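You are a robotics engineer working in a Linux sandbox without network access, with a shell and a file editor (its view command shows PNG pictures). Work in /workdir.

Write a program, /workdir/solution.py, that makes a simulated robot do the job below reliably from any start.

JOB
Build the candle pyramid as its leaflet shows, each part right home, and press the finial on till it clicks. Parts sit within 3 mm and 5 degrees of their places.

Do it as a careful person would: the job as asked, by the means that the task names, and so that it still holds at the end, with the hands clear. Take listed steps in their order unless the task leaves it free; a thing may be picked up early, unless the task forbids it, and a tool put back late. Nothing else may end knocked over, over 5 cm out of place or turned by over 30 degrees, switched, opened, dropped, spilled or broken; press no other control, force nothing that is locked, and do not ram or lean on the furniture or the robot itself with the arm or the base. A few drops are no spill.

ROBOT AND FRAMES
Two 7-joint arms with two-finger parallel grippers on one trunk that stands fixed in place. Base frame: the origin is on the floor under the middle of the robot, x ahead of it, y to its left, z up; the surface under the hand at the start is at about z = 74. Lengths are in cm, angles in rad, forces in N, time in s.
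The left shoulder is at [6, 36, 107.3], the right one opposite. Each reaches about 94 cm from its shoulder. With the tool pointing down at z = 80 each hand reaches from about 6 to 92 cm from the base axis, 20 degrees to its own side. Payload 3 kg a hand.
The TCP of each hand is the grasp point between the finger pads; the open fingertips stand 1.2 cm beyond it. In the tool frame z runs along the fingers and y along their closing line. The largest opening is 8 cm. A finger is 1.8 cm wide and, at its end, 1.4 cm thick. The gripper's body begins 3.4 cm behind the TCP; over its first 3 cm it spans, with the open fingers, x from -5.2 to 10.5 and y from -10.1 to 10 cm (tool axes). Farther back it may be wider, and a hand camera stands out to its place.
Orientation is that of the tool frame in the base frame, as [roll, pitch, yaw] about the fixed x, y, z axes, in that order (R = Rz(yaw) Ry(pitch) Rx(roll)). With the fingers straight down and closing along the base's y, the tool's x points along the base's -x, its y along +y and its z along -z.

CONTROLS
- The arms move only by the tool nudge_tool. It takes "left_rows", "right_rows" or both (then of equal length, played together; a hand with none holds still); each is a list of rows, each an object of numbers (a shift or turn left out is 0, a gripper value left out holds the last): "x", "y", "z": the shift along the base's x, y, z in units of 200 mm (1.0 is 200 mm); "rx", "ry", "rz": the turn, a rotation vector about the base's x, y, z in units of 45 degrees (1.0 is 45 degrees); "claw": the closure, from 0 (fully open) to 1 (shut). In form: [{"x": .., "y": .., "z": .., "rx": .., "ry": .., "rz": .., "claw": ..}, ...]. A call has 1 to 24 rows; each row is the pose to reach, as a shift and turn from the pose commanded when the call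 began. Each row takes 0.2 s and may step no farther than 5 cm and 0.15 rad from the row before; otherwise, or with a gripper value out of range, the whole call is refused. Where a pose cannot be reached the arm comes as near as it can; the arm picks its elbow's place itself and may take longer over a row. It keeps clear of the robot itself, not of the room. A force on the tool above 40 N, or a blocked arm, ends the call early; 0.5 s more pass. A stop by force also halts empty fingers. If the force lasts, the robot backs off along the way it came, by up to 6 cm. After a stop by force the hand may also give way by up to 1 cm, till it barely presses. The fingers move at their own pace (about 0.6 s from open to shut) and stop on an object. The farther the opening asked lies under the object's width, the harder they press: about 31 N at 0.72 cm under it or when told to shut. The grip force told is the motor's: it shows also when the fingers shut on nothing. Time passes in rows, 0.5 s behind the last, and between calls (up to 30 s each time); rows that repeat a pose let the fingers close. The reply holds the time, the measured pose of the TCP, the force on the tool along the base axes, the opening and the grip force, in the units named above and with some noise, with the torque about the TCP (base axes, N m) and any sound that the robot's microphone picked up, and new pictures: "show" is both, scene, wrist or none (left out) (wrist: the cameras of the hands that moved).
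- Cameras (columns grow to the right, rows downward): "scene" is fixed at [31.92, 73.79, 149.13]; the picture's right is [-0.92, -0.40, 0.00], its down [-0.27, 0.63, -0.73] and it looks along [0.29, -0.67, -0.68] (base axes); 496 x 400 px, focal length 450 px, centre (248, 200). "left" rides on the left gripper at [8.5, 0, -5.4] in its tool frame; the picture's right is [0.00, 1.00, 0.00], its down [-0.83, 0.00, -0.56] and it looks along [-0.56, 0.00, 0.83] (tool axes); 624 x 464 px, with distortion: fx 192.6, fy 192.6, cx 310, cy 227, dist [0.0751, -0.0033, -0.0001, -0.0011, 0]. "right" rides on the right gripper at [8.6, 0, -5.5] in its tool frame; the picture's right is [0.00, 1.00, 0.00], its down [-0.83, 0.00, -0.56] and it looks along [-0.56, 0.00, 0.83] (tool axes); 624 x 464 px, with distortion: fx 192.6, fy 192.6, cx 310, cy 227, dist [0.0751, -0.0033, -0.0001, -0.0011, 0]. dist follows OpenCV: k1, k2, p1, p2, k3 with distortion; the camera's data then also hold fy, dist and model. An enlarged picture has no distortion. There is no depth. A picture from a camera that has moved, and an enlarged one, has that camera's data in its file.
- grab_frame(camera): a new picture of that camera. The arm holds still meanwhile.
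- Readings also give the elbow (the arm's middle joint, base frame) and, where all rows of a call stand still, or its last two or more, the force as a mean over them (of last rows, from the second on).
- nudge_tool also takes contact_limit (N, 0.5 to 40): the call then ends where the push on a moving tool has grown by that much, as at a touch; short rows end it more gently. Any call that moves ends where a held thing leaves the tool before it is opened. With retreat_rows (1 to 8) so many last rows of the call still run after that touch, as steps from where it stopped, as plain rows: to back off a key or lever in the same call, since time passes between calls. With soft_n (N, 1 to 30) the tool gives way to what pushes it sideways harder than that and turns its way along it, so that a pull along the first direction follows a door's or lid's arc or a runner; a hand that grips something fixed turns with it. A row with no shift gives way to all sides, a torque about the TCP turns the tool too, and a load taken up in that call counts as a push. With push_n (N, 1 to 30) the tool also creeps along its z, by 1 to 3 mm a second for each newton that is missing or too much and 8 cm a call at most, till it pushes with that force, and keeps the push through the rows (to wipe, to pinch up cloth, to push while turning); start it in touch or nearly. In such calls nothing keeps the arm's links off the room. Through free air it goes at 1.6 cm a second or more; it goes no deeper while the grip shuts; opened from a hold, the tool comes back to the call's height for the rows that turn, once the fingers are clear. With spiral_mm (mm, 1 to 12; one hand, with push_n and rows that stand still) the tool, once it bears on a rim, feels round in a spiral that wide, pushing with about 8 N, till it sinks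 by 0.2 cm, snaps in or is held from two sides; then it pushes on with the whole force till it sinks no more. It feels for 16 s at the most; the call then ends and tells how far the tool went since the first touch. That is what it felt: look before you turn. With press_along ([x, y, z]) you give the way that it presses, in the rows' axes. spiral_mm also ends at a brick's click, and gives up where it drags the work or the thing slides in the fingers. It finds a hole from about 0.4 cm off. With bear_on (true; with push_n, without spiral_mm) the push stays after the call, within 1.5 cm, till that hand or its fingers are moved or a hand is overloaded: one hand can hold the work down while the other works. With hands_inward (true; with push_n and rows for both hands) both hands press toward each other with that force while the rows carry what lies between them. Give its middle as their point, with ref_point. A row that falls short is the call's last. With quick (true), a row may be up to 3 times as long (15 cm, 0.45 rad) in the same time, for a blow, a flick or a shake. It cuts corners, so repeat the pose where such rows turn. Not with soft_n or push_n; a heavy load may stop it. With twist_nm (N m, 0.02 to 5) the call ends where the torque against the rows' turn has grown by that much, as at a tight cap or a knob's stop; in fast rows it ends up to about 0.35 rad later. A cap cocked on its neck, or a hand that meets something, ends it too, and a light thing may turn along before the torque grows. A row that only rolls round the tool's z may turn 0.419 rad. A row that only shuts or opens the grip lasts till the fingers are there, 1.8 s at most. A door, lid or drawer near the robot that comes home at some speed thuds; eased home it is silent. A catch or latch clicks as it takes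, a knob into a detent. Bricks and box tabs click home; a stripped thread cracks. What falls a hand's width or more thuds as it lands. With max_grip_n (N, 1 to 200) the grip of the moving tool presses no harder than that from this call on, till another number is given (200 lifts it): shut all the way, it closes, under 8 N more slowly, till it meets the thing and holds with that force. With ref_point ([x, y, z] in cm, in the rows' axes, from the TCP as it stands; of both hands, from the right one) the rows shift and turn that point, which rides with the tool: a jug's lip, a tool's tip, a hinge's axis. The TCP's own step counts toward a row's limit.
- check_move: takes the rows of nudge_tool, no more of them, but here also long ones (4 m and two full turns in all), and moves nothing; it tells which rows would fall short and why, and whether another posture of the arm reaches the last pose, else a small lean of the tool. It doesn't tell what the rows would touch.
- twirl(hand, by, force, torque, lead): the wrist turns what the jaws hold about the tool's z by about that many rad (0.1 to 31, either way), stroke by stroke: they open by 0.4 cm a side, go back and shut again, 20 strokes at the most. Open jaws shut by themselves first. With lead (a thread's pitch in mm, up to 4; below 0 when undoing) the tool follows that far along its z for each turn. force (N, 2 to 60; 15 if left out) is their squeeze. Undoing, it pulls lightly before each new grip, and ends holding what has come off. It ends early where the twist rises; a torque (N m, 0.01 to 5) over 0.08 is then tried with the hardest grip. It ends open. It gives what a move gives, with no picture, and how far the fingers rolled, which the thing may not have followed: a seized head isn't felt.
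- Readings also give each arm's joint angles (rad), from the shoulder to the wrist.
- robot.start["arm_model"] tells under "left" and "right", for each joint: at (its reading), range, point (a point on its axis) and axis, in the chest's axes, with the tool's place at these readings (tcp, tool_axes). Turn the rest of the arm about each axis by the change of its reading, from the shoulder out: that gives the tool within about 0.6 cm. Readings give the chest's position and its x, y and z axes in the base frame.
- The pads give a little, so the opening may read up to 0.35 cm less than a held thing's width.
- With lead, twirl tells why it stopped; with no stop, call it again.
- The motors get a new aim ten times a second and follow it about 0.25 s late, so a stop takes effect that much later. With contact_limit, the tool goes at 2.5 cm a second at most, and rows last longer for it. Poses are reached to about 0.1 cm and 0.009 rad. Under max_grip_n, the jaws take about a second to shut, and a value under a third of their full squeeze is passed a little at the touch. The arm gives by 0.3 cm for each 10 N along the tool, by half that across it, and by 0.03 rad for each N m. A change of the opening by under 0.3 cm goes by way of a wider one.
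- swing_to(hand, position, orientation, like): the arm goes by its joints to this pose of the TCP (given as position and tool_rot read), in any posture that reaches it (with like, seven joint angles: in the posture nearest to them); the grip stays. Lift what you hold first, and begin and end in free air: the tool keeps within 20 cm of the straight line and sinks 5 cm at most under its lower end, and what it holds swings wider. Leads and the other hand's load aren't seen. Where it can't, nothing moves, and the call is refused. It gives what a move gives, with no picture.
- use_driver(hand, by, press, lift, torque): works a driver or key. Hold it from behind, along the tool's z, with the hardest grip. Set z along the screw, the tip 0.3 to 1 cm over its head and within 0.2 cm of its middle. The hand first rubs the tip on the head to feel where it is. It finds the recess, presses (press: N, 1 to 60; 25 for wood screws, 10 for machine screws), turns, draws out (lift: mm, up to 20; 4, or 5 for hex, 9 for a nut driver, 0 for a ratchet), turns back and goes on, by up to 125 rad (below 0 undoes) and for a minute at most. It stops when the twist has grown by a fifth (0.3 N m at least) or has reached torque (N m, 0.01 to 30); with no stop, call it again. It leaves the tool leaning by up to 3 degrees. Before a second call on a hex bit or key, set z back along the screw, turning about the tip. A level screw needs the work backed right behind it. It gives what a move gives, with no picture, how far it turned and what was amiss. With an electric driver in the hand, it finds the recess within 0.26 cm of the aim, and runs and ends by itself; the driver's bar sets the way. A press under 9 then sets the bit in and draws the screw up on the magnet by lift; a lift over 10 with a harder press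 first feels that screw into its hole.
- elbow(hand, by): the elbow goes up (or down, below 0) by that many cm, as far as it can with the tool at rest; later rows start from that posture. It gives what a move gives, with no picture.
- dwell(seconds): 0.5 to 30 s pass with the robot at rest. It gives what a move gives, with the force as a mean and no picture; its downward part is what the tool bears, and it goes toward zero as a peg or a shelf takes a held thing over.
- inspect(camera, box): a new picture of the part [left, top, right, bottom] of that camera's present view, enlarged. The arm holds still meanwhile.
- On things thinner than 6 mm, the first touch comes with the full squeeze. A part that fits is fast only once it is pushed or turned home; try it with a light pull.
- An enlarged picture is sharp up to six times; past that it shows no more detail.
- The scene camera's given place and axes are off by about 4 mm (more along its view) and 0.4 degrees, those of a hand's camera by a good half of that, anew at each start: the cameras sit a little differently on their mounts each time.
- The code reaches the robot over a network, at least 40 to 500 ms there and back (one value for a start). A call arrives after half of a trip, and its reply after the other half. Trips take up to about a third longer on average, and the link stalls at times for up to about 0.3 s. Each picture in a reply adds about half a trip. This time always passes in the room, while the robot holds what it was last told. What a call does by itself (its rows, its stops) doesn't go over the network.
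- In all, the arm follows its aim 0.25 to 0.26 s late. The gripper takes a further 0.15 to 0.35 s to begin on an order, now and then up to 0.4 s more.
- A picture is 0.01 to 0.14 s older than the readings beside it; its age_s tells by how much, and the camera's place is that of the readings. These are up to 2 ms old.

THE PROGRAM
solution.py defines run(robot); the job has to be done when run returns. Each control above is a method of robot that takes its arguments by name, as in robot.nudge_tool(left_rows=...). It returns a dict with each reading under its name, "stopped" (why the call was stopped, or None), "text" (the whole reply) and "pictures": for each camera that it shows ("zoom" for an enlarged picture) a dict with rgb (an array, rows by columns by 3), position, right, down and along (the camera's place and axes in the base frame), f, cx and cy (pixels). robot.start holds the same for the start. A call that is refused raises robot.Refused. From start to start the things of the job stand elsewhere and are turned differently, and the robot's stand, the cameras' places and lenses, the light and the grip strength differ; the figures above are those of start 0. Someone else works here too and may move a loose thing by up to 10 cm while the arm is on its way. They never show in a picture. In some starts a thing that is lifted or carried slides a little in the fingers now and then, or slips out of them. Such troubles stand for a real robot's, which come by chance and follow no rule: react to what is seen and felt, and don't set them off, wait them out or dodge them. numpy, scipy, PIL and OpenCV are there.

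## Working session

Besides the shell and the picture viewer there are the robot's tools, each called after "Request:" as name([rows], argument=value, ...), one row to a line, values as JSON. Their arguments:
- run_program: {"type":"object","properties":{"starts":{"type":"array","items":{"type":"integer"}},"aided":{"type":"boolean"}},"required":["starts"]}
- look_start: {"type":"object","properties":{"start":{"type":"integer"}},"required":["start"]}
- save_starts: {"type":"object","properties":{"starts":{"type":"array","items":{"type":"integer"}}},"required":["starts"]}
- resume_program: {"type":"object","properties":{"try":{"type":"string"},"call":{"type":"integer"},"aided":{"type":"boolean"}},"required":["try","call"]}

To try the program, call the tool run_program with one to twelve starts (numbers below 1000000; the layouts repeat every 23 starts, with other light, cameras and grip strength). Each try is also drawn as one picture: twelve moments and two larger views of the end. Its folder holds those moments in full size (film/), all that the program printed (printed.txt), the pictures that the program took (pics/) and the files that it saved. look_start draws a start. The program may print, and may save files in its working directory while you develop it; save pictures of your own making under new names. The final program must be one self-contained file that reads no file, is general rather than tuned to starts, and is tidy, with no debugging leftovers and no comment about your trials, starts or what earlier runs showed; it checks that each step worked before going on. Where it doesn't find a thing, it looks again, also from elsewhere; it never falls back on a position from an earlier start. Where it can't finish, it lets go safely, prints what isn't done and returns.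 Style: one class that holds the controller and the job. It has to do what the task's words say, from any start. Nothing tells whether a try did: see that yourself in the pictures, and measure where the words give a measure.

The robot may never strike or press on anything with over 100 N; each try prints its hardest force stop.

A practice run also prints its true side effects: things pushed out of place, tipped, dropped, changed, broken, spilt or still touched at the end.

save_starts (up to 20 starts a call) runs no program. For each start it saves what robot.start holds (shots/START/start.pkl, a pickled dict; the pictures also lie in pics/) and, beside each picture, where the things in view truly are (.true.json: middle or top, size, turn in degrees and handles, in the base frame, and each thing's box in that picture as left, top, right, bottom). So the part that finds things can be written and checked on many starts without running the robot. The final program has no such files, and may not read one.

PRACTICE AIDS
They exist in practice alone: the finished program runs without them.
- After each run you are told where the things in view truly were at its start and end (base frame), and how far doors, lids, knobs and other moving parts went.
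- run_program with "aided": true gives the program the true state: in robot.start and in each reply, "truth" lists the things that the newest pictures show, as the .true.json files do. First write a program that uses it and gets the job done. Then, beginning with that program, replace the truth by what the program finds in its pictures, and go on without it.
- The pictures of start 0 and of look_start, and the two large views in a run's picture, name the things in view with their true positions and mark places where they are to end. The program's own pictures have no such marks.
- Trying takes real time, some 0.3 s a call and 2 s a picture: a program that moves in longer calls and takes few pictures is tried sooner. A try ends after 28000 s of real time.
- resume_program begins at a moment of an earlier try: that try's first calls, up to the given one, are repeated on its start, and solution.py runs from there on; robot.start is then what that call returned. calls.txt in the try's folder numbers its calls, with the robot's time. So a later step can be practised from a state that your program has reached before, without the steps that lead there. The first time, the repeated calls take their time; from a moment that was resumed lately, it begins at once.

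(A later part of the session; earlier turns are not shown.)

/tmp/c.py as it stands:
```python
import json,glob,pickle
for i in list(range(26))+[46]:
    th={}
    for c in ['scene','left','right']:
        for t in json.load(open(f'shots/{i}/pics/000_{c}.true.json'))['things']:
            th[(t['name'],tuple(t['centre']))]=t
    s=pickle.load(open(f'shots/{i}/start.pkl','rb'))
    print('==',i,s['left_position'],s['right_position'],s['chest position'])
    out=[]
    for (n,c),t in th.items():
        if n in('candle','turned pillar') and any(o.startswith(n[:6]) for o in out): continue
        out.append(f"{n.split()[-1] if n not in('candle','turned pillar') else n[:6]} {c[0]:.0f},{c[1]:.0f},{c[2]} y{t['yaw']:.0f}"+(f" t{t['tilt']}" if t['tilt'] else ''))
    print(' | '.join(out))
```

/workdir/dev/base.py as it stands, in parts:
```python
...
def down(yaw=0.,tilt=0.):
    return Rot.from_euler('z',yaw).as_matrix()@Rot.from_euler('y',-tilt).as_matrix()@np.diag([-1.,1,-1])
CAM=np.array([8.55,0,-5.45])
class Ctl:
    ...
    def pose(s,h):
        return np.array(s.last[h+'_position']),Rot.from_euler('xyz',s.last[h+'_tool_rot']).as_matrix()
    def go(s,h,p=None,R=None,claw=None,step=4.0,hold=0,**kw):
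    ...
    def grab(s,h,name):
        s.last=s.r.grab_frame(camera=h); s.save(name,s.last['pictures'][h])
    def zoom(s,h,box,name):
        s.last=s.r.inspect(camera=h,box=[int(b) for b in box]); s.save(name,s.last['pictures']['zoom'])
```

Request:
run_program(starts=[0], aided=true)

```text
start 0: the program ran to its end; ended at 3 s after 4 calls; force stops 0; side effects: none; picture: runs/003_start0/film.png
truly, at the start (base frame, cm): pyramid base middle [66.0, 10.0, 76.6], turned -90.0 degrees; turntable middle [64.7, 42.2, 83.4], turned -71.0 degrees; wooden fir tree middle [63.1, 23.9, 77.0], turned -2.0 degrees; wooden toadstool middle [49.3, 40.0, 77.2], turned 90.0 degrees; wooden acorn middle [51.1, 17.4, 76.6], turned 68.0 degrees; candle middle [77.3, 46.9, 78.1], turned -93.0 degrees; candle middle [77.0, 41.4, 78.1], turned -93.0 degrees; candle middle [76.6, 35.9, 78.1], turned -93.0 degrees; candle middle [76.3, 30.4, 78.1], turned -93.0 degrees; turned pillar middle [63.8, 31.2, 81.9], turned -93.0 degrees; turned pillar middle [69.8, 30.8, 81.9], turned -93.0 degrees; bridge bar middle [73.9, -27.9, 75.6], turned 132.0 degrees; vane hub middle [60.1, -41.6, 74.9], turned 46.0 degrees; vane middle [46.1, -18.8, 75.1], turned -138.0 degrees; vane middle [56.2, -12.5, 76.7], turned -90.0 degrees; vane middle [71.8, -12.4, 75.6], turned 156.0 degrees
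truly, at the end (base frame, cm): pyramid base middle [66.0, 10.0, 76.6], turned -90.0 degrees; turntable middle [64.7, 42.2, 83.4], turned -71.0 degrees; wooden fir tree middle [63.1, 23.9, 77.0], turned -2.0 degrees; wooden toadstool middle [49.3, 40.0, 77.2], turned 90.0 degrees; wooden acorn middle [51.1, 17.4, 76.6], turned 68.0 degrees; candle middle [77.3, 46.9, 78.1], turned -93.0 degrees; candle middle [77.0, 41.4, 78.1], turned -93.0 degrees; candle middle [76.6, 35.9, 78.1], turned -93.0 degrees; candle middle [76.3, 30.4, 78.1], turned -93.0 degrees; turned pillar middle [63.8, 31.2, 81.9], turned -93.0 degrees; turned pillar middle [69.8, 30.8, 81.9], turned -93.0 degrees; bridge bar middle [73.9, -27.9, 75.6], turned 132.0 degrees; vane hub middle [60.1, -41.6, 74.9], turned 46.0 degrees; vane middle [46.1, -18.8, 75.1], turned -138.0 degrees; vane middle [56.2, -12.5, 76.7], turned -90.0 degrees; vane middle [71.8, -12.4, 75.6], turned 156.0 degrees
[0.2237, 0.0031, 0.9746]), 'along': array([ 0.9746,  0.0015, -0.2238]), 'f': 400.5, 'cx': 311.3, 'cy': 348.7, 'age_s': 0.052} (458, 624, 3)
{'position': array([ 31.92,  73.79, 149.13]), 'right': array([-0.9166, -0.3997,  0.    ]), 'down': array([-0.2737,  0.6276, -0.7289]), 'along': array([ 0.2914, -0.6681, -0.6846]), 'f': 999.3, 'cx': 465.8, 'cy': 444.4, 'age_s': 0.024} (400, 496, 3)
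[{'name': 'pyramid base', 'centre': [66.0, 10.0, 76.6], 'size': [21.4, 21.4, 5.2], 'yaw': -90.0, 'tilt': 0, 'foot_top_z': [74.0, 79.2]}, {'name': 'turntable', 'centre': [64.7, 42.2, 83.4], 'size': [11.6, 11.6, 17.0], 'yaw': -71.0, 'tilt': 0, 'foot_top_z': [74.9, 91.9]}, {'name': 'wooden fir tree', 'centre': [63.1, 23.9, 77.0], 'size': [3.0, 3.0, 6.0], 'yaw': -2.0, 'tilt': 0, 'foot_top_z': [74.0, 80.0]}, {'name': 'wooden toadstool', 'centre': [49.3, 40.0, 77.2], 'size': [2.9, 2.9, 4.6], 'yaw': 90.0, 'tilt': 0, 'foot_top_z': [74.9, 79.4]}, {'name': 'wooden acorn', 'centre': [51.1, 17.4, 76.6], 'size': [2.8, 2.8, 5.2], 'yaw': 68.0, 'tilt': 0, 'foot_top_z': [74.0, 79.2]}, {'name': 'candle', 'centre': [77.3, 46.9, 78.1], 'size': [1.4, 1.4, 6.5], 'yaw': -93.0, 'tilt': 0, 'foot_top_z': [74.9, 81.4]}, {'name': 'candle', 'centre': [77.0, 41.4, 78.1], 'size': [1.4, 1.4, 6.5], 'yaw': -93.0, 'tilt': 0, 'foot_top_z': [74.9, 81.4]}, {'name': 'candle', 'centre': [76.6, 35.9, 78.1], 'size': [1.4, 1.4, 6.5], 'yaw': -93.0, 'tilt': 0, 'foot_top_z': [74.9, 81.4]}, {'name': 'candle', 'centre': [76.3, 30.4, 78.1], 'size': [1.4, 1.4, 6.5], 'yaw': -93.0, 'tilt': 0, 'foot_top_z': [74.9, 81.4]}, {'name': 'turned pillar', 'centre': [63.8, 31.2, 81.9], 'size': [1.8, 1.8, 13.7], 'yaw': -93.0, 'tilt': 0, 'foot_top_z': [75.0, 88.7]}, {'name': 'turned pillar', 'centre': [69.8, 30.8, 81.9], 'size': [1.8, 1.8, 13.7], 'yaw': -93.0, 'tilt': 0, 'foot_top_z': [75.0, 88.7]}, {'name': 'bridge bar', 'centre': [73.9, -27.9, 75.6], 'size': [18.7, 3.5, 1.4], 'yaw': 132.0, 'tilt': 0, 'foot_top_z': [74.9, 76.3]}, {'name': 'vane hub', 'centre': [60.1, -41.6, 74.9], 'size': [5.8, 5.8, 1.8], 'yaw': 46.0, 'tilt': 0, 'foot_top_z': [74.0, 75.8]}, {'name': 'vane', 'centre': [46.1, -18.8, 75.1], 'size': [11.0, 3.9, 3.1], 'yaw':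 -138.0, 'tilt': 23, 'foot_top_z': [71.5, 78.6]}, {'name': 'vane', 'centre': [56.2, -12.5, 76.7], 'size': [11.0, 3.9, 3.1], 'yaw': -90.0, 'tilt': 3, 'foot_top_z': [74.8, 78.6]}, {'name': 'vane', 'centre': [71.8, -12.4, 75.6], 'size': [11.0, 3.9, 3.1], 'yaw': 156.0, 'tilt': 38, 'foot_top_z': [72.5, 78.8]}]
```

```bash
cd /workdir; ls -R runs/003_start0; cat runs/003_start0/calls.txt; head -c 1500 runs/003_start0/printed.txt
```

```text
runs/003_start0:
a.pkl
a.png
calls.txt
film
film.png
pics
printed.txt
solution.py
z0.pkl
z0.png
z1.pkl
z1.png

runs/003_start0/film:
00_0s.png
01_0s.png
02_0s.png
03_0s.png
04_0s.png
05_0s.png
06_3s.png
07_3s.png
08_3s.png
09_3s.png
10_3s.png
11_3s.png

runs/003_start0/pics:
000_left.json
000_left.png
000_right.json
000_right.png
000_scene.json
000_scene.png
002_right.json
002_right.png
003_zoom.json
003_zoom.png
004_zoom.json
004_zoom.png
1 1.9 s nudge_tool
2 2.0 s grab_frame
3 2.2 s inspect
4 2.5 s inspect
t: 1.9
left_position: [51.56, 20.25, 104.44]
left_tool_rot: [-3.141, 0.0, -3.141]
left_force: [0.0, -0.9, 0.5]
left_torque: [0.0, -0.07, 0.03]
left_width: 8.0
left_gripper_force: 0.0
left_joint angles: [0.239, -0.164, 0.091, 2.33, 0.017, 0.976, 0.319]
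left_elbow: [8.68, 34.81, 139.87]
right_position: [66.03, -17.91, 104.0]
right_tool_rot: [-3.135, 0.75, -3.138]
right_force: [-0.5, 1.5, -1.1]
right_torque: [0.01, 0.0, 0.02]
right_width: 8.0
right_gripper_force: 0.0
right_joint angles: [0.197, 0.106, 0.021, 2.222, -1.127, 0.171, 1.279]
right_elbow: [17.15, -33.58, 137.83]
right joints allow a turn about the tool's z of: [0.698, -4.887]
chest position: [-0.04, -0.01, 107.31]
chest axes: [[1.0, 0.0, 0.0002], [0.0, 1.0, 0.0], [-0.0002, 0.0, 1.0]]
2.08 times; it has an f, cx and cy of its own
{'position': array([ 56.05, -17.94, 102.12]), 'right': array([-0.0022,  1.    , -0.0027]), 'down': array([0.2237, 0.0031, 0.9746]), 'along': array([ 0.9746,  0.0015, -0.2238]), 'f': 400.5, 'cx': 311.3, 'cy': 348.7, 'age_s': 0.052} (458, 624, 3)
{'position': array([ 31.92,  73.79, 149.13]), 'right': array([-0.9166, -0.3997,  0.    ]), 'down': array([-0.2737,  0.6276, -0.7289]), 'along': array([ 0.2914, -0.6681, -0.6846]), 'f': 999.3, 'cx': 465.8, 'cy': 444.4, 'age_s': 0.024} (400, 496, 3)
[{'name': 'pyramid base', 'centre': [66.0, 10.0, 76.6], 'size': [21.4, 21.4, 5.2], 'yaw': -90.0, 'tilt': 0, 'foot_top_z': [74.0, 79.2]}, {'name': 'turntable', 'centre': [64.7, 42.2, 83.4], 'size': [11.6, 11.6,
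```

View /workdir/runs/003_start0/film.png

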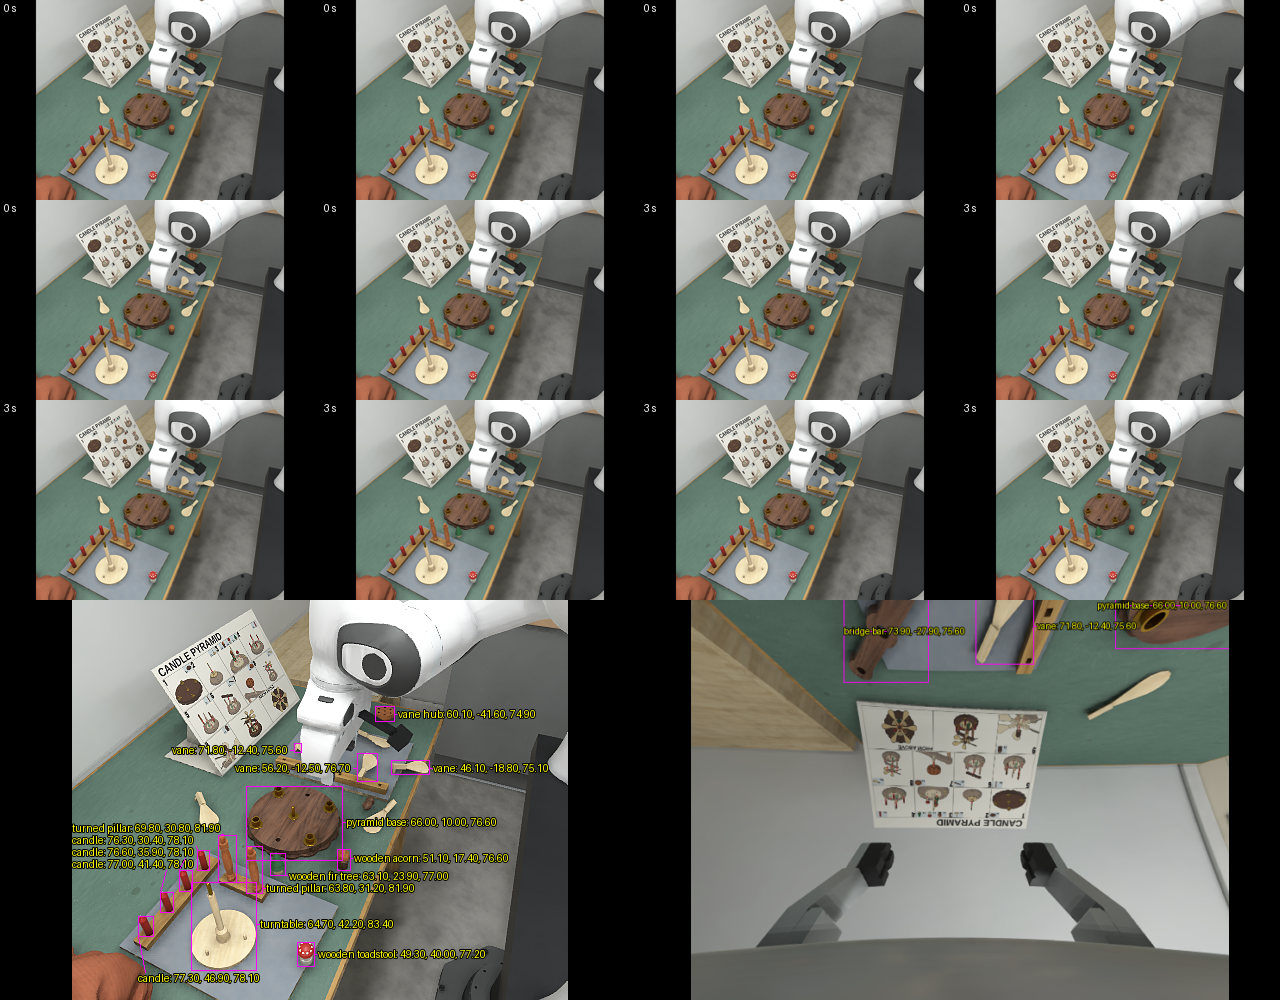

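```bash
cd /workdir; cat dev/base.py > solution.py; cat >> solution.py <<'E'
def run(robot):
    c=Ctl(robot)
    c.go('right',[66,-22,104],down(0,0.45))
    c.go('right',[78,-22,100],down(0,0.45))
    c.grab('right','a')
    for i,x in enumerate([140,300]):
        for j,y in enumerate([70,190]):
            c.zoom('right',[x,y,x+190,y+140],f'z{i}{j}')
E
```

```text
(no output)
```

Request:
run_program(starts=[0])

```text
start 0: the program ran to its end; ended at 4 s after 7 calls; force stops 0; side effects: none; picture: runs/004_start0/film.png
truly, at the start (base frame, cm): pyramid base middle [66.0, 10.0, 76.6], turned -90.0 degrees; turntable middle [64.7, 42.2, 83.4], turned -71.0 degrees; wooden fir tree middle [63.1, 23.9, 77.0], turned -2.0 degrees; wooden toadstool middle [49.3, 40.0, 77.2], turned 90.0 degrees; wooden acorn middle [51.1, 17.4, 76.6], turned 68.0 degrees; candle middle [77.3, 46.9, 78.1], turned -93.0 degrees; candle middle [77.0, 41.4, 78.1], turned -93.0 degrees; candle middle [76.6, 35.9, 78.1], turned -93.0 degrees; candle middle [76.3, 30.4, 78.1], turned -93.0 degrees; turned pillar middle [63.8, 31.2, 81.9], turned -93.0 degrees; turned pillar middle [69.8, 30.8, 81.9], turned -93.0 degrees; bridge bar middle [73.9, -27.9, 75.6], turned 132.0 degrees; vane hub middle [60.1, -41.6, 74.9], turned 46.0 degrees; vane middle [46.1, -18.8, 75.1], turned -138.0 degrees; vane middle [56.2, -12.5, 76.7], turned -90.0 degrees; vane middle [71.8, -12.4, 75.6], turned 156.0 degrees
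truly, at the end (base frame, cm): pyramid base middle [66.0, 10.0, 76.6], turned -90.0 degrees; turntable middle [64.7, 42.2, 83.4], turned -71.0 degrees; wooden fir tree middle [63.1, 23.9, 77.0], turned -2.0 degrees; wooden toadstool middle [49.3, 40.0, 77.2], turned 90.0 degrees; wooden acorn middle [51.1, 17.4, 76.6], turned 68.0 degrees; candle middle [77.3, 46.9, 78.1], turned -93.0 degrees; candle middle [77.0, 41.4, 78.1], turned -93.0 degrees; candle middle [76.6, 35.9, 78.1], turned -93.0 degrees; candle middle [76.3, 30.4, 78.1], turned -93.0 degrees; turned pillar middle [63.8, 31.2, 81.9], turned -93.0 degrees; turned pillar middle [69.8, 30.8, 81.9], turned -93.0 degrees; bridge bar middle [73.9, -27.9, 75.6], turned 132.0 degrees; vane hub middle [60.1, -41.6, 74.9], turned 46.0 degrees; vane middle [46.1, -18.8, 75.1], turned -138.0 degrees; vane middle [56.2, -12.5, 76.7], turned -90.0 degrees; vane middle [71.8, -12.4, 75.6], turned 156.0 degrees
```

View /workdir/runs/004_start0/a.png

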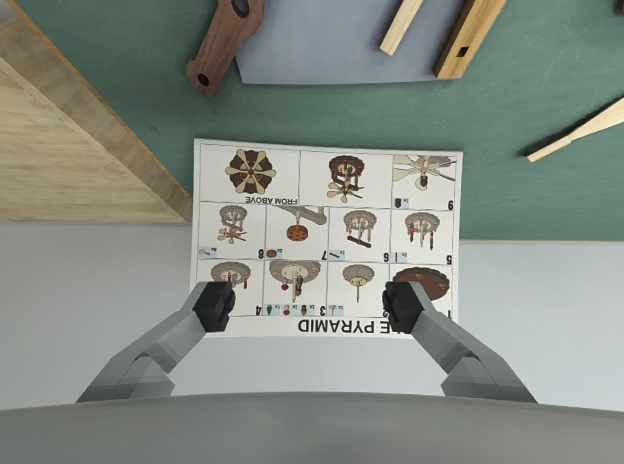

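```bash
cd /workdir; cat dev/base.py > solution.py; cat >> solution.py <<'E'
def run(robot):
    c=Ctl(robot)
    c.go('right',[66,-22,104],down(0,0.7))
    c.go('right',[80,-21,101],down(0,0.7))
    c.grab('right','a')
    for i,x in enumerate([165,265,365]):
        for j,y in enumerate([65,140,215]):
            c.zoom('right',[x,y,x+110,y+82],f'z{i}{j}')
E
```

```text
(no output)
```

Request:
run_program(starts=[0])

```text
start 0: the program ran to its end; ended at 6 s after 12 calls; force stops 0; side effects: none; picture: runs/005_start0/film.png
truly, at the start (base frame, cm): pyramid base middle [66.0, 10.0, 76.6], turned -90.0 degrees; turntable middle [64.7, 42.2, 83.4], turned -71.0 degrees; wooden fir tree middle [63.1, 23.9, 77.0], turned -2.0 degrees; wooden toadstool middle [49.3, 40.0, 77.2], turned 90.0 degrees; wooden acorn middle [51.1, 17.4, 76.6], turned 68.0 degrees; candle middle [77.3, 46.9, 78.1], turned -93.0 degrees; candle middle [77.0, 41.4, 78.1], turned -93.0 degrees; candle middle [76.6, 35.9, 78.1], turned -93.0 degrees; candle middle [76.3, 30.4, 78.1], turned -93.0 degrees; turned pillar middle [63.8, 31.2, 81.9], turned -93.0 degrees; turned pillar middle [69.8, 30.8, 81.9], turned -93.0 degrees; bridge bar middle [73.9, -27.9, 75.6], turned 132.0 degrees; vane hub middle [60.1, -41.6, 74.9], turned 46.0 degrees; vane middle [46.1, -18.8, 75.1], turned -138.0 degrees; vane middle [56.2, -12.5, 76.7], turned -90.0 degrees; vane middle [71.8, -12.4, 75.6], turned 156.0 degrees
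truly, at the end (base frame, cm): pyramid base middle [66.0, 10.0, 76.6], turned -90.0 degrees; turntable middle [64.7, 42.2, 83.4], turned -71.0 degrees; wooden fir tree middle [63.1, 23.9, 77.0], turned -2.0 degrees; wooden toadstool middle [49.3, 40.0, 77.2], turned 90.0 degrees; wooden acorn middle [51.1, 17.4, 76.6], turned 68.0 degrees; candle middle [77.3, 46.9, 78.1], turned -93.0 degrees; candle middle [77.0, 41.4, 78.1], turned -93.0 degrees; candle middle [76.6, 35.9, 78.1], turned -93.0 degrees; candle middle [76.3, 30.4, 78.1], turned -93.0 degrees; turned pillar middle [63.8, 31.2, 81.9], turned -93.0 degrees; turned pillar middle [69.8, 30.8, 81.9], turned -93.0 degrees; bridge bar middle [73.9, -27.9, 75.6], turned 132.0 degrees; vane hub middle [60.1, -41.6, 74.9], turned 46.0 degrees; vane middle [46.1, -18.8, 75.1], turned -138.0 degrees; vane middle [56.2, -12.5, 76.7], turned -90.0 degrees; vane middle [71.8, -12.4, 75.6], turned 156.0 degrees
```

```bash
cd /workdir; cat > dev/mosaic.py <<'E'
import pickle,glob,sys,cv2,numpy as np
d=sys.argv[1]
ps=[pickle.load(open(f,'rb'))['pic'] for f in sorted(glob.glob(d+'/z??.pkl'))]
F=1050;W,H=1900,1400;cx,cy=850,900
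out=np.zeros((H,W,3),np.uint8)
for p in ps:
    s=F/p['f']; M=np.array([[s,0,cx-s*p['cx']],[0,s,cy-s*p['cy']]])
    w=cv2.warpAffine(p['rgb'],M,(W,H),flags=cv2.INTER_CUBIC); m=cv2.warpAffine(np.ones(p['rgb'].shape[:2],np.uint8),M,(W,H),flags=0)
    m=cv2.erode(m,np.ones((5,5)))
    out[m>0]=w[m>0]
cv2.imwrite('/tmp/leaf.png',out[::-1,::-1,::-1])
E
python3 dev/mosaic.py runs/005_start0
```

```text
(no output)
```

View /tmp/leaf.png

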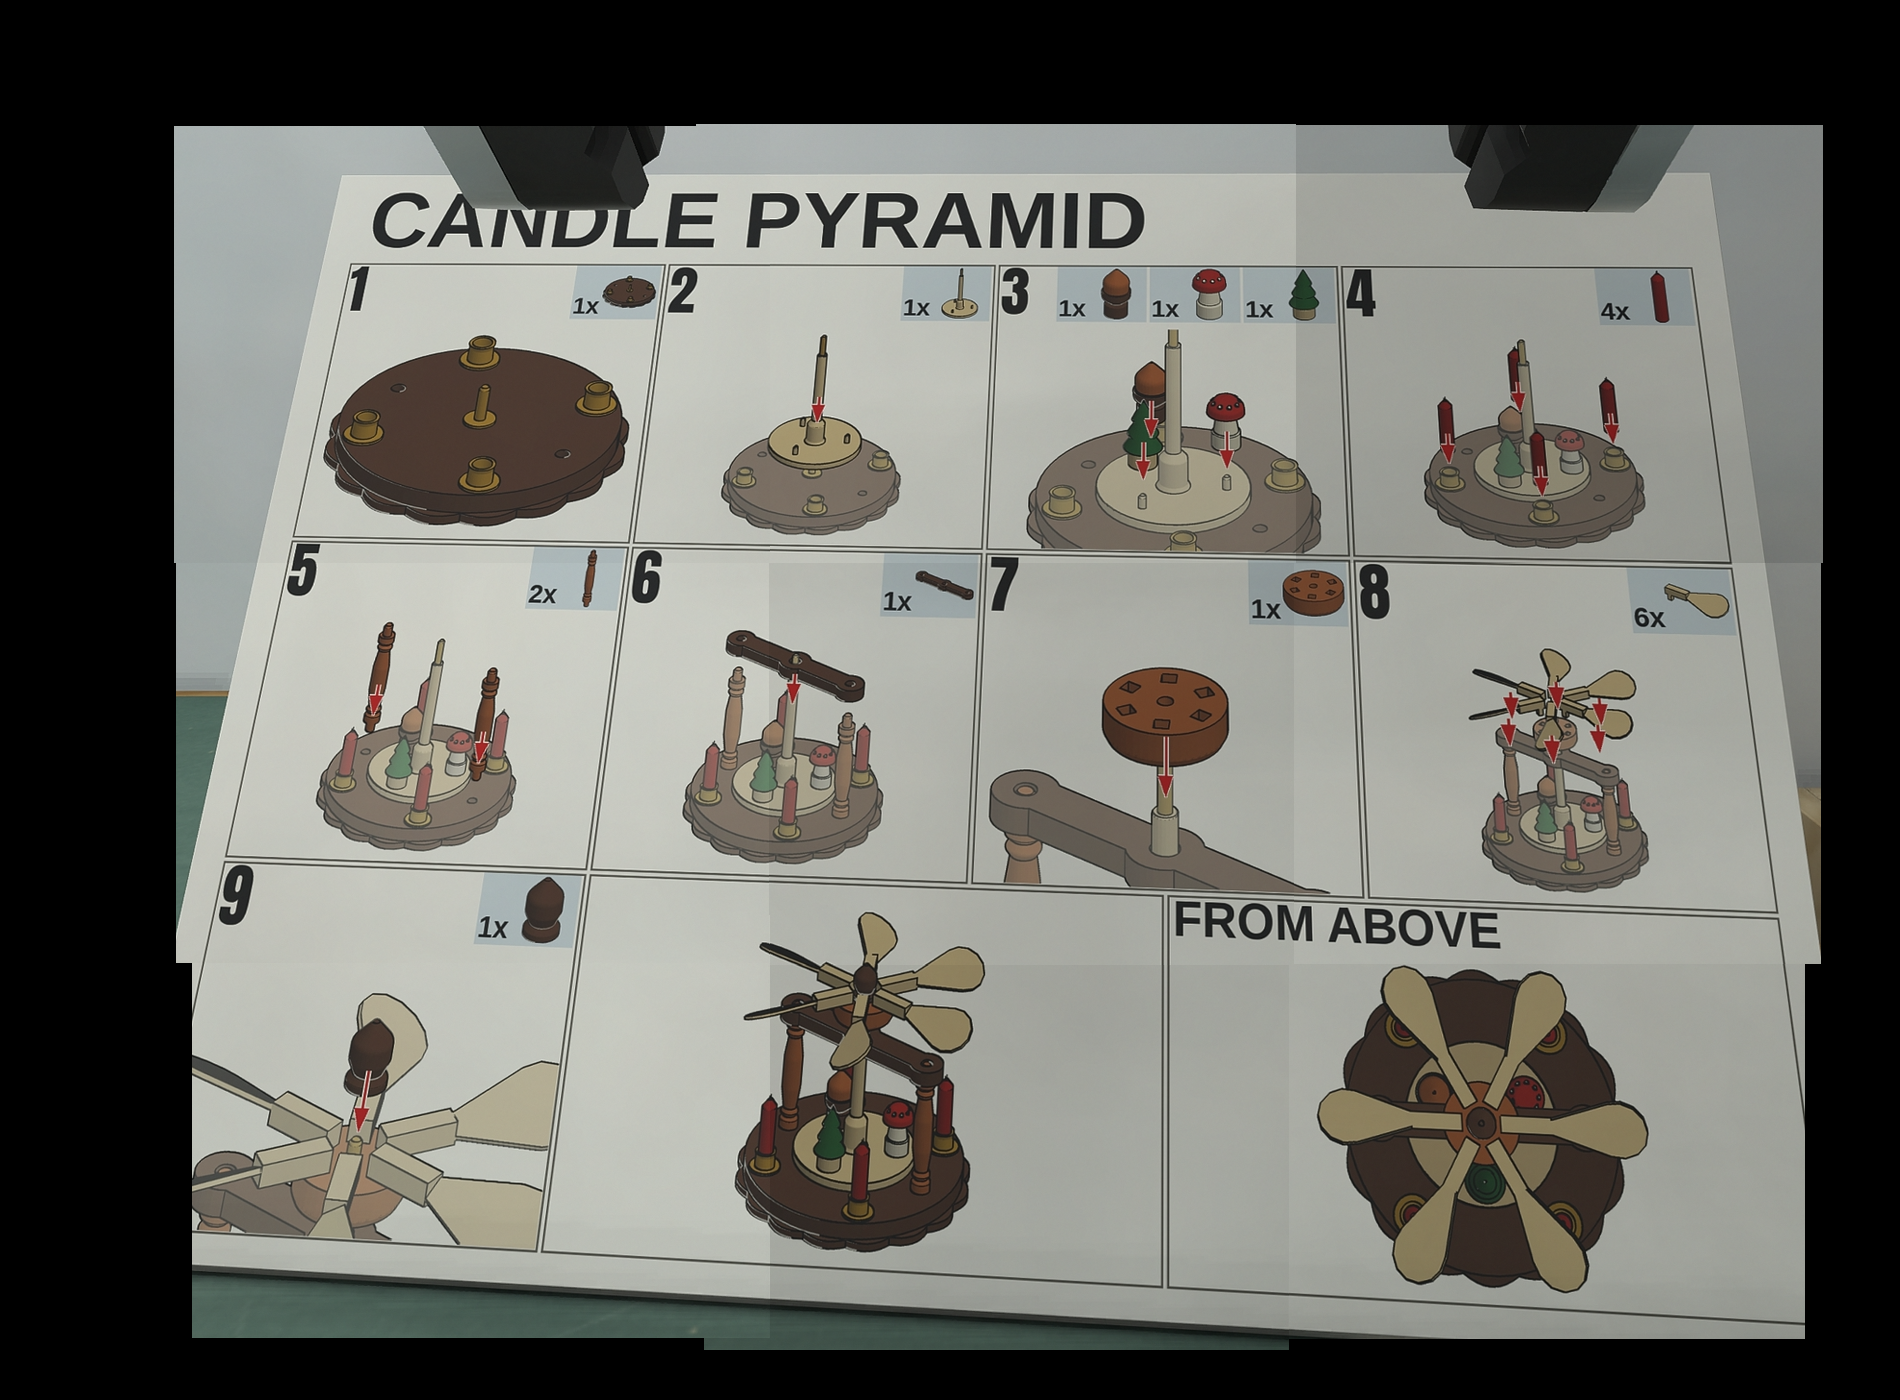

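```bash
cd /workdir
python3 /tmp/c.py | cut -c1-700 | tail -20
cat dev/base.py > solution.py; cat >> solution.py <<'E'
def run(robot):
    c=Ctl(robot)
    T=-np.arctan2(0.56,0.83)
    R=down(0,T)
    c.go('left',[c.cmd['left'][0][0],max(35,c.cmd['left'][0][1]),112],R)
    c.go('right',[c.cmd['right'][0][0],min(-20,c.cmd['right'][0][1]),112],R)
    c.go('left',np.array([70,32,118])-R@CAM,R)
    c.go('right',np.array([68,-20,118])-R@CAM,R)
    print(c.last['text'])
    c.grab('left','L');c.grab('right','R')
E
```

```text
== 17 [52.58, 25.73, 108.62] [54.35, -24.26, 101.91] [-0.0, -0.0, 107.29]
base 70,10,76.6 y-88 | turntable 92,43,82.5 y-107 | tree 61,48,77.9 y178 | toadstool 71,40,77.2 y-171 | acorn 56,25,77.5 y164 | candle 81,46,78.1 y-90 | turned 68,30,81.9 y-90 | bar 75,-22,75.6 y-3 | hub 70,-38,74.9 y140 | vane 49,-14,74.7 y-90 t37 | vane 61,-12,76.7 y-90 t3 | vane 66,-12,76.7 y-90 t3
== 18 [47.82, 30.65, 105.76] [53.38, -17.04, 99.28] [-0.0, 0.0, 107.29]
base 65,9,76.6 y-89 | turntable 92,40,82.5 y71 | tree 50,56,75.0 y126 t107 | toadstool 58,54,76.3 y124 | acorn 54,48,77.5 y-176 | candle 76,46,78.1 y-90 | turned 64,30,81.9 y-90 | bar 70,-29,75.6 y111 | hub 52,-39,74.9 y-33 | vane 50,-12,76.7 y-90 t3 | vane 55,-12,76.7 y-90 t3 | vane 48,4,74.7 y79 t37
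== 19 [42.61, 32.11, 99.14] [62.42, -16.55, 100.43] [-0.0, 0.0, 107.29]
base 76,11,76.6 y2 | turntable 68,44,83.4 y92 | tree 52,46,77.0 y-97 | toadstool 64,30,77.2 y100 | acorn 56,34,77.5 y-139 | candle 83,46,78.1 y-91 | turned 70,30,81.9 y-91 | bar 78,-34,75.3 y-94 t4 | hub 55,-24,75.8 y167 | vane 56,-13,76.7 y-90 t3 | vane 61,-13,76.7 y-90 t3 | vane 66,-13,76.7 y-90 t3
== 20 [59.79, 29.57, 98.62] [52.24, -16.25, 99.11] [0.01, 0.0, 107.3]
base 67,4,76.6 y-85 | turntable 87,25,82.5 y97 | tree 65,37,77.9 y44 | toadstool 72,36,77.2 y71 | acorn 58,35,77.5 y-22 | candle 76,41,78.1 y-90 | turned 64,24,81.9 y-90 | bar 63,-40,75.3 y-125 t4 | hub 50,10,74.9 y70 | vane 47,-22,75.1 y54 t33 | vane 55,-18,76.7 y-93 t3 | vane 60,-18,76.7 y-93 t3
== 21 [45.17, 31.1, 107.34] [64.02, -19.77, 102.58] [0.0, 0.01, 107.29]
base 65,11,76.6 y-91 | turntable 86,26,82.9 y7 t5 | tree 67,41,77.9 y-131 | toadstool 49,23,76.3 y83 | acorn 57,49,77.5 y-95 | candle 76,46,78.1 y-90 | turned 64,30,81.9 y-90 | bar 68,-34,75.3 y-69 t4 | hub 50,-36,74.9 y-109 | vane 51,-20,75.6 y-82 t38 | vane 46,10,74.7 y-98 t37 | vane 61,-12,76.7 y-90 t3
== 22 [56.04, 27.03, 102.88] [54.82, -16.57, 104.57] [0.01, 0.01, 107.3]
base 67,5,76.6 y-88 | turntable 64,36,83.4 y-179 | tree 51,25,77.9 y44 | toadstool 86,45,76.3 y33 | acorn 54,46,76.6 y84 | candle 76,40,78.1 y-88 | turned 64,23,81.9 y-88 | bar 70,-30,75.6 y0 | hub 48,-34,75.8 y124 | vane 48,1,74.7 y102 t38 | vane 56,-18,76.7 y-90 t3 | vane 61,-18,76.7 y-90 t3
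== 23 [58.07, 28.43, 108.79] [51.98, -27.32, 98.43] [0.0, -0.01, 107.3]
base 66,10,76.6 y-90 | turntable 65,42,83.4 y-71 | tree 63,24,77.0 y-2 | toadstool 49,40,77.2 y90 | acorn 51,17,76.6 y68 | candle 77,47,78.1 y-93 | turned 64,31,81.9 y-93 | bar 74,-28,75.6 y132 | hub 60,-42,74.9 y46 | vane 46,-19,75.1 y-138 t23 | vane 56,-12,76.7 y-90 t3 | vane 72,-12,75.6 y156 t38
== 24 [34.98, 66.37, 102.73] [60.68, -18.32, 101.13] [-0.01, -0.0, 107.3]
base 67,10,76.6 y-91 | turntable 63,39,83.4 y-95 | tree 47,50,77.0 y-73 | toadstool 50,17,76.3 y-28 | acorn 52,10,76.6 y67 | candle 79,47,78.1 y-92 | turned 66,31,81.9 y-92 | bar 71,-24,75.6 y3 | hub 57,-26,75.8 y-174 | vane 52,-12,76.7 y-87 t3 | vane 57,-12,76.7 y-87 t3 | vane 62,-12,76.7 y-87 t3
== 25 [46.73, 30.73, 101.38] [50.07, -20.91, 98.8] [0.02, -0.01, 107.31]
base 65,9,76.6 y-169 | turntable 93,26,82.5 y150 | tree 45,32,77.0 y121 | toadstool 64,38,77.2 y115 | acorn 70,40,77.5 y-37 | candle 76,46,78.1 y-90 | turned 64,30,81.9 y-90 | bar 73,-33,75.3 y143 t6 | hub 55,-36,74.9 y50 | vane 51,-12,76.7 y-90 t3 | vane 56,-12,76.7 y-90 t3 | vane 61,-12,76.7 y-90 t3
== 46 [53.44, 26.92, 104.19] [55.9, -18.98, 108.78] [0.0, 0.01, 107.31]
base 66,10,76.6 y-90 | turntable 65,42,83.4 y-71 | tree 63,24,77.0 y-2 | toadstool 49,40,77.2 y90 | acorn 51,17,76.6 y68 | candle 77,47,78.1 y-93 | turned 64,31,81.9 y-93 | bar 74,-28,75.6 y132 | hub 60,-42,74.9 y46 | vane 46,-19,75.1 y-138 t23 | vane 56,-12,76.7 y-90 t3 | vane 72,-12,75.6 y156 t38
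```

Request:
run_program(starts=[3])

```text
start 3: the program ran to its end; ended at 8 s after 6 calls; force stops 0; side effects: none; picture: runs/006_start3/film.png
truly, at the start (base frame, cm): pyramid base middle [66.2, 6.4, 76.6], turned -83.0 degrees; turntable middle [65.5, 37.5, 83.4], turned -90.0 degrees; wooden fir tree middle [52.6, 44.7, 77.9], turned 31.0 degrees; wooden toadstool middle [83.6, 35.9, 75.3], turned 114.0 degrees; wooden acorn middle [56.3, 22.8, 77.5], turned 116.0 degrees; candle middle [76.0, 41.0, 78.1], turned -90.0 degrees; candle middle [76.0, 35.5, 78.1], turned -90.0 degrees; candle middle [76.0, 30.0, 78.1], turned -90.0 degrees; candle middle [76.0, 24.5, 78.1], turned -90.0 degrees; turned pillar middle [63.5, 24.5, 81.9], turned -90.0 degrees; turned pillar middle [69.5, 24.5, 81.9], turned -90.0 degrees; bridge bar middle [69.5, -30.0, 75.6], turned 0.0 degrees; vane hub middle [66.3, -46.4, 74.9], turned -124.0 degrees; vane middle [48.4, -2.0, 74.7], turned -73.0 degrees; vane middle [56.2, -17.5, 76.7], turned -90.0 degrees; vane middle [61.4, -17.5, 76.7], turned -90.0 degrees
truly, at the end (base frame, cm): pyramid base middle [66.2, 6.4, 76.6], turned -83.0 degrees; turntable middle [65.5, 37.5, 83.4], turned -90.0 degrees; wooden fir tree middle [52.6, 44.7, 77.9], turned 31.0 degrees; wooden toadstool middle [83.6, 35.9, 75.3], turned 114.0 degrees; wooden acorn middle [56.3, 22.8, 77.5], turned 116.0 degrees; candle middle [76.0, 41.0, 78.1], turned -90.0 degrees; candle middle [76.0, 35.5, 78.1], turned -90.0 degrees; candle middle [76.0, 30.0, 78.1], turned -90.0 degrees; candle middle [76.0, 24.5, 78.1], turned -90.0 degrees; turned pillar middle [63.5, 24.5, 81.9], turned -90.0 degrees; turned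 pillar middle [69.5, 24.5, 81.9], turned -90.0 degrees; bridge bar middle [69.5, -30.0, 75.6], turned 0.0 degrees; vane hub middle [66.3, -46.4, 74.9], turned -124.0 degrees; vane middle [48.4, -2.0, 74.7], turned -73.0 degrees; vane middle [56.2, -17.5, 76.7], turned -90.0 degrees; vane middle [61.4, -17.5, 76.7], turned -90.0 degrees
t: 7.9
left_position: [69.45, 32.58, 109.29]
left_tool_rot: [-3.138, -0.59, 3.141]
left_force: [0.2, -0.6, -0.4]
left_torque: [-0.03, 0.02, 0.02]
left_width: 7.99
left_gripper_force: 0.0
left_joint angles: [0.063, 0.937, -0.059, 0.536, 0.075, 2.26, 0.042]
left_elbow: [36.21, 34.71, 119.28]
right_position: [68.29, -21.65, 109.12]
right_tool_rot: [-3.141, -0.592, 3.142]
right_force: [-0.5, -0.6, -0.3]
right_torque: [0.02, -0.01, -0.01]
right_width: 7.99
right_gripper_force: 0.1
right_joint angles: [0.152, 0.942, 0.089, 0.534, 0.07, 2.244, 0.255]
right_elbow: [36.0, -30.47, 119.38]
right hand out of reach, approached as far as the arm can: row 6 (row 6: the arm is stretched; short by 4.0 cm and 0.0 rad)
right joints allow a turn about the tool's z of: [1.92, -4.014]
chest position: [0.03, -0.0, 107.3]
chest axes: [[1.0, 0.0, -0.0001], [0.0, 1.0, 0.0], [0.0001, 0.0, 1.0]]
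```

```bash
cd /workdir; cat runs/006_start3/printed.txt; python3 -c "
import cv2,numpy as np
cv2.imwrite('/tmp/a.png',np.hstack([cv2.imread('runs/006_start3/'+n+'.png') for n in 'RL']))"
```

```text
t: 7.9
left_position: [69.45, 32.58, 109.29]
left_tool_rot: [-3.138, -0.59, 3.141]
left_force: [0.2, -0.6, -0.4]
left_torque: [-0.03, 0.02, 0.02]
left_width: 7.99
left_gripper_force: 0.0
left_joint angles: [0.063, 0.937, -0.059, 0.536, 0.075, 2.26, 0.042]
left_elbow: [36.21, 34.71, 119.28]
right_position: [68.29, -21.65, 109.12]
right_tool_rot: [-3.141, -0.592, 3.142]
right_force: [-0.5, -0.6, -0.3]
right_torque: [0.02, -0.01, -0.01]
right_width: 7.99
right_gripper_force: 0.1
right_joint angles: [0.152, 0.942, 0.089, 0.534, 0.07, 2.244, 0.255]
right_elbow: [36.0, -30.47, 119.38]
right hand out of reach, approached as far as the arm can: row 6 (row 6: the arm is stretched; short by 4.0 cm and 0.0 rad)
right joints allow a turn about the tool's z of: [1.92, -4.014]
chest position: [0.03, -0.0, 107.3]
chest axes: [[1.0, 0.0, -0.0001], [0.0, 1.0, 0.0], [0.0001, 0.0, 1.0]]
```

View /tmp/a.png

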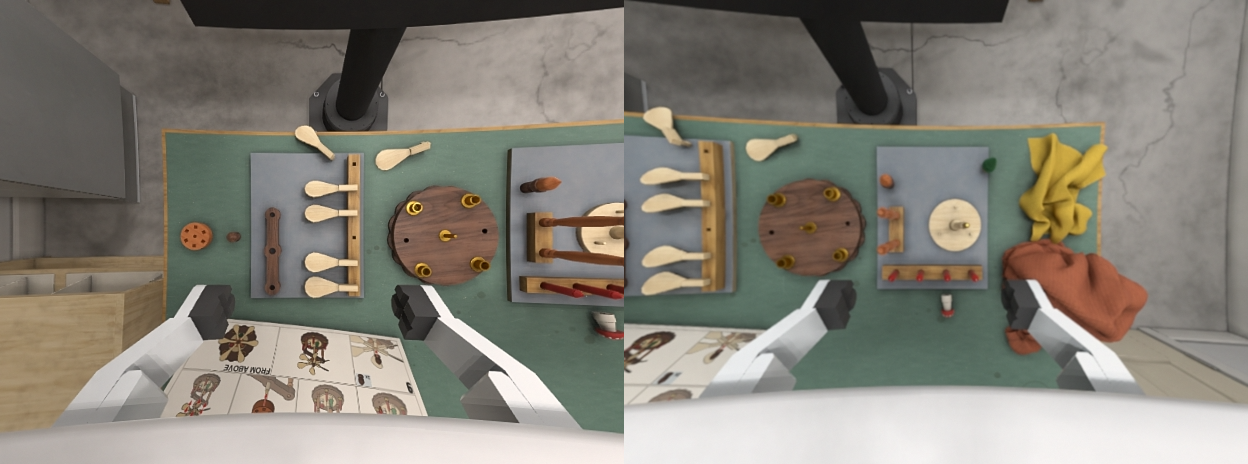

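```bash
cd /workdir; cat >> dev/base.py <<'E'
def camR(pic): return np.array([pic['right'],pic['down'],pic['along']]).T
def project(pic,P):
    q=(np.asarray(P,float)-pic['position'])@camR(pic)
    x,y=q[...,0]/q[...,2],q[...,1]/q[...,2]
    if 'dist' in pic:
        k1,k2,p1,p2,k3=pic['dist']; r=x*x+y*y; g=1+k1*r+k2*r*r+k3*r**3
        x,y=x*g+2*p1*x*y+p2*(r+2*x*x),y*g+p1*(r+2*y*y)+2*p2*x*y
    return np.stack([pic['f']*x+pic['cx'],pic.get('fy',pic['f'])*y+pic['cy']],-1)
class Ctl2(Ctl):
    def __init__(s,robot):
        super().__init__(robot)
        s.mount={}
        for h in('left','right'):
            pic=robot.start['pictures'][h]; p,R=s.pose(h)
            s.mount[h]=(R.T@(pic['position']-p),R.T@camR(pic),pic)
            print(h,s.mount[h][0].round(2),s.mount[h][1].round(3).tolist(),pic['f'],pic['cx'],pic['cy'],pic['dist'],pic['rgb'].shape)
    def look(s,h,T,d,yaw,tilt,name,rad=None,full=False):
        R=down(yaw,tilt); c,Rc,pic=s.mount[h]
        p=np.array(T)-d*(R@Rc[:,2])-R@c
        s.go(h,p,R,hold=1)
        if 'reach' in s.last['text']: print(name,[l for l in s.last['text'].split('\n') if 'reach' in l])
        if full: s.grab(h,name+'_f')
        if rad: s.at(h,T,rad,name)
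    def at(s,h,T,rad,name):
        c,Rc,pic=s.mount[h]; p,R=s.pose(h); Q=R@Rc
        v=dict(pic,position=p+R@c,right=Q[:,0],down=Q[:,1],along=Q[:,2])
        u=project(v,T); r=pic['f']*rad/((np.array(T)-v['position'])@Q[:,2])
        s.zoom(h,[max(0,u[0]-r*1.34),max(0,u[1]-r),min(624,u[0]+r*1.34),min(464,u[1]+r)],name)
E
cat dev/base.py > solution.py; cat >> solution.py <<'E'
def run(robot):
    c=Ctl2(robot)
    c.go('right',[50,-30,108])
    c.go('left',[48,25,108])
    B=[66.7,10,77]
    c.look('left',B,26,0,-0.59,'base_top',11.5)
    c.at('left',B,4.5,'base_pin')
    c.go('left',[48,25,108],down())
    c.look('right',[62,-15,76],22,0,-0.59,'rack_top',8,True)
    c.at('right',[57,-26,76],3.5,'hub_top')
    c.at('right',[71,-24,76],8,'bar_top')
    c.go('right',[50,-30,108],down())
    # low side views
    c.go('left',[40,36,100],down(0,0.6))
    c.look('left',[63,39,84],32,0,0.75,'tt_side',10,True)
    c.at('left',[63,39,77],5,'tt_foot')
    c.at('left',[63,39,89],3.2,'tt_tip')
    c.at('left',[66,31,82],8,'pillar')
    c.at('left',[66,31,87],3.3,'pillar_top')
    c.at('left',[66,31,78],3.3,'pillar_foot')
    c.at('left',[79,47,78],4.5,'candle')
    c.go('left',[36,46,92],down(0,0.75))
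    c.look('left',[47,50,77],18,0,0.55,'tree',4)
    c.look('left',[50,17,77],18,0,0.55,'toad',3.5)
    c.look('left',[52,10,77],18,0,0.55,'acorn',3.5)
    c.at('left',B,6,'base_side')
    c.go('left',[45,30,105],down())
    c.go('right',[40,-20,100],down(0,0.5))
    c.look('right',[52,-11,77],18,0,0.55,'vane_side',6,True)
    c.look('right',[57,-26,76],18,0,0.45,'hub_side',4,True)
E
```

```text
(no output)
```

Request:
run_program(starts=[1])

```text
start 1: the program crashed; ended at 5 s after 4 calls; force stops 0; side effects: none; picture: runs/007_start1/film.png
truly, at the start (base frame, cm): pyramid base middle [67.2, 9.6, 76.6], turned -91.0 degrees; turntable middle [63.4, 39.2, 83.4], turned -95.0 degrees; wooden fir tree middle [47.1, 49.6, 77.0], turned -73.0 degrees; wooden toadstool middle [49.7, 17.2, 76.3], turned -28.0 degrees; wooden acorn middle [52.4, 10.3, 76.6], turned 67.0 degrees; candle middle [79.1, 46.7, 78.1], turned -92.0 degrees; candle middle [78.9, 41.2, 78.1], turned -92.0 degrees; candle middle [78.7, 35.7, 78.1], turned -92.0 degrees; candle middle [78.6, 30.2, 78.1], turned -92.0 degrees; turned pillar middle [66.1, 30.6, 81.9], turned -92.0 degrees; turned pillar middle [72.1, 30.4, 81.9], turned -92.0 degrees; bridge bar middle [70.7, -23.8, 75.6], turned 3.0 degrees; vane hub middle [57.1, -25.8, 75.8], turned -174.0 degrees; vane middle [51.6, -12.3, 76.7], turned -87.0 degrees; vane middle [56.7, -12.0, 76.7], turned -87.0 degrees; vane middle [61.9, -11.8, 76.7], turned -87.0 degrees
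truly, at the end (base frame, cm): pyramid base middle [67.2, 9.6, 76.6], turned -91.0 degrees; turntable middle [63.4, 39.2, 83.4], turned -95.0 degrees; wooden fir tree middle [47.1, 49.6, 77.0], turned -73.0 degrees; wooden toadstool middle [49.7, 17.2, 76.3], turned -28.0 degrees; wooden acorn middle [52.4, 10.3, 76.6], turned 67.0 degrees; candle middle [79.1, 46.7, 78.1], turned -92.0 degrees; candle middle [78.9, 41.2, 78.1], turned -92.0 degrees; candle middle [78.7, 35.7, 78.1], turned -92.0 degrees; candle middle [78.6, 30.2, 78.1], turned -92.0 degrees; turned pillar middle [66.1, 30.6, 81.9], turned -92.0 degrees; turned pillar middle [72.1, 30.4, 81.9], turned -92.0 degrees; bridge bar middle [70.7, -23.8, 75.6], turned 3.0 degrees; vane hub middle [57.1, -25.8, 75.8], turned -174.0 degrees; vane middle [51.6, -12.3, 76.7], turned -87.0 degrees; vane middle [56.7, -12.0, 76.7], turned -87.0 degrees; vane middle [61.9, -11.8, 76.7], turned -87.0 degrees
left [ 8.6   0.06 -5.49] [[-0.0, -0.827, -0.562], [1.0, 0.001, -0.001], [0.002, -0.562, 0.827]] 192.6 310.0 227.0 [ 0.0751 -0.0033 -0.0001 -0.0011  0.    ] (464, 624, 3)
right [ 8.57  0.01 -5.46] [[0.001, -0.827, -0.562], [1.0, 0.002, -0.002], [0.002, -0.562, 0.827]] 192.6 310.0 227.0 [ 0.0751 -0.0033 -0.0001 -0.0011  0.    ] (464, 624, 3)
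base_top ['left hand out of reach, approached as far as the arm can: row 8 (row 8: the arm is stretched; short by 1.5 cm and 0.035 rad)']
Traceback (most recent call last):
  File "solution.py", line 74, in run
    c.at('left',B,4.5,'base_pin')
    ~~~~^^^^^^^^^^^^^^^^^^^^^^^^^
  File "solution.py", line 64, in at
    c,Rc,pic=s.mount[h]; p,R=s.pose(h); Q=R@Rc
                             ~~~~~~^^^
  File "solution.py", line 13, in pose
    return np.array(s.last[h+'_position']),Rot.from_euler('xyz',s.last[h+'_tool_rot']).as_matrix()
                    ~~~~~~^^^^^^^^^^^^^^^
KeyError: 'left_position'
```

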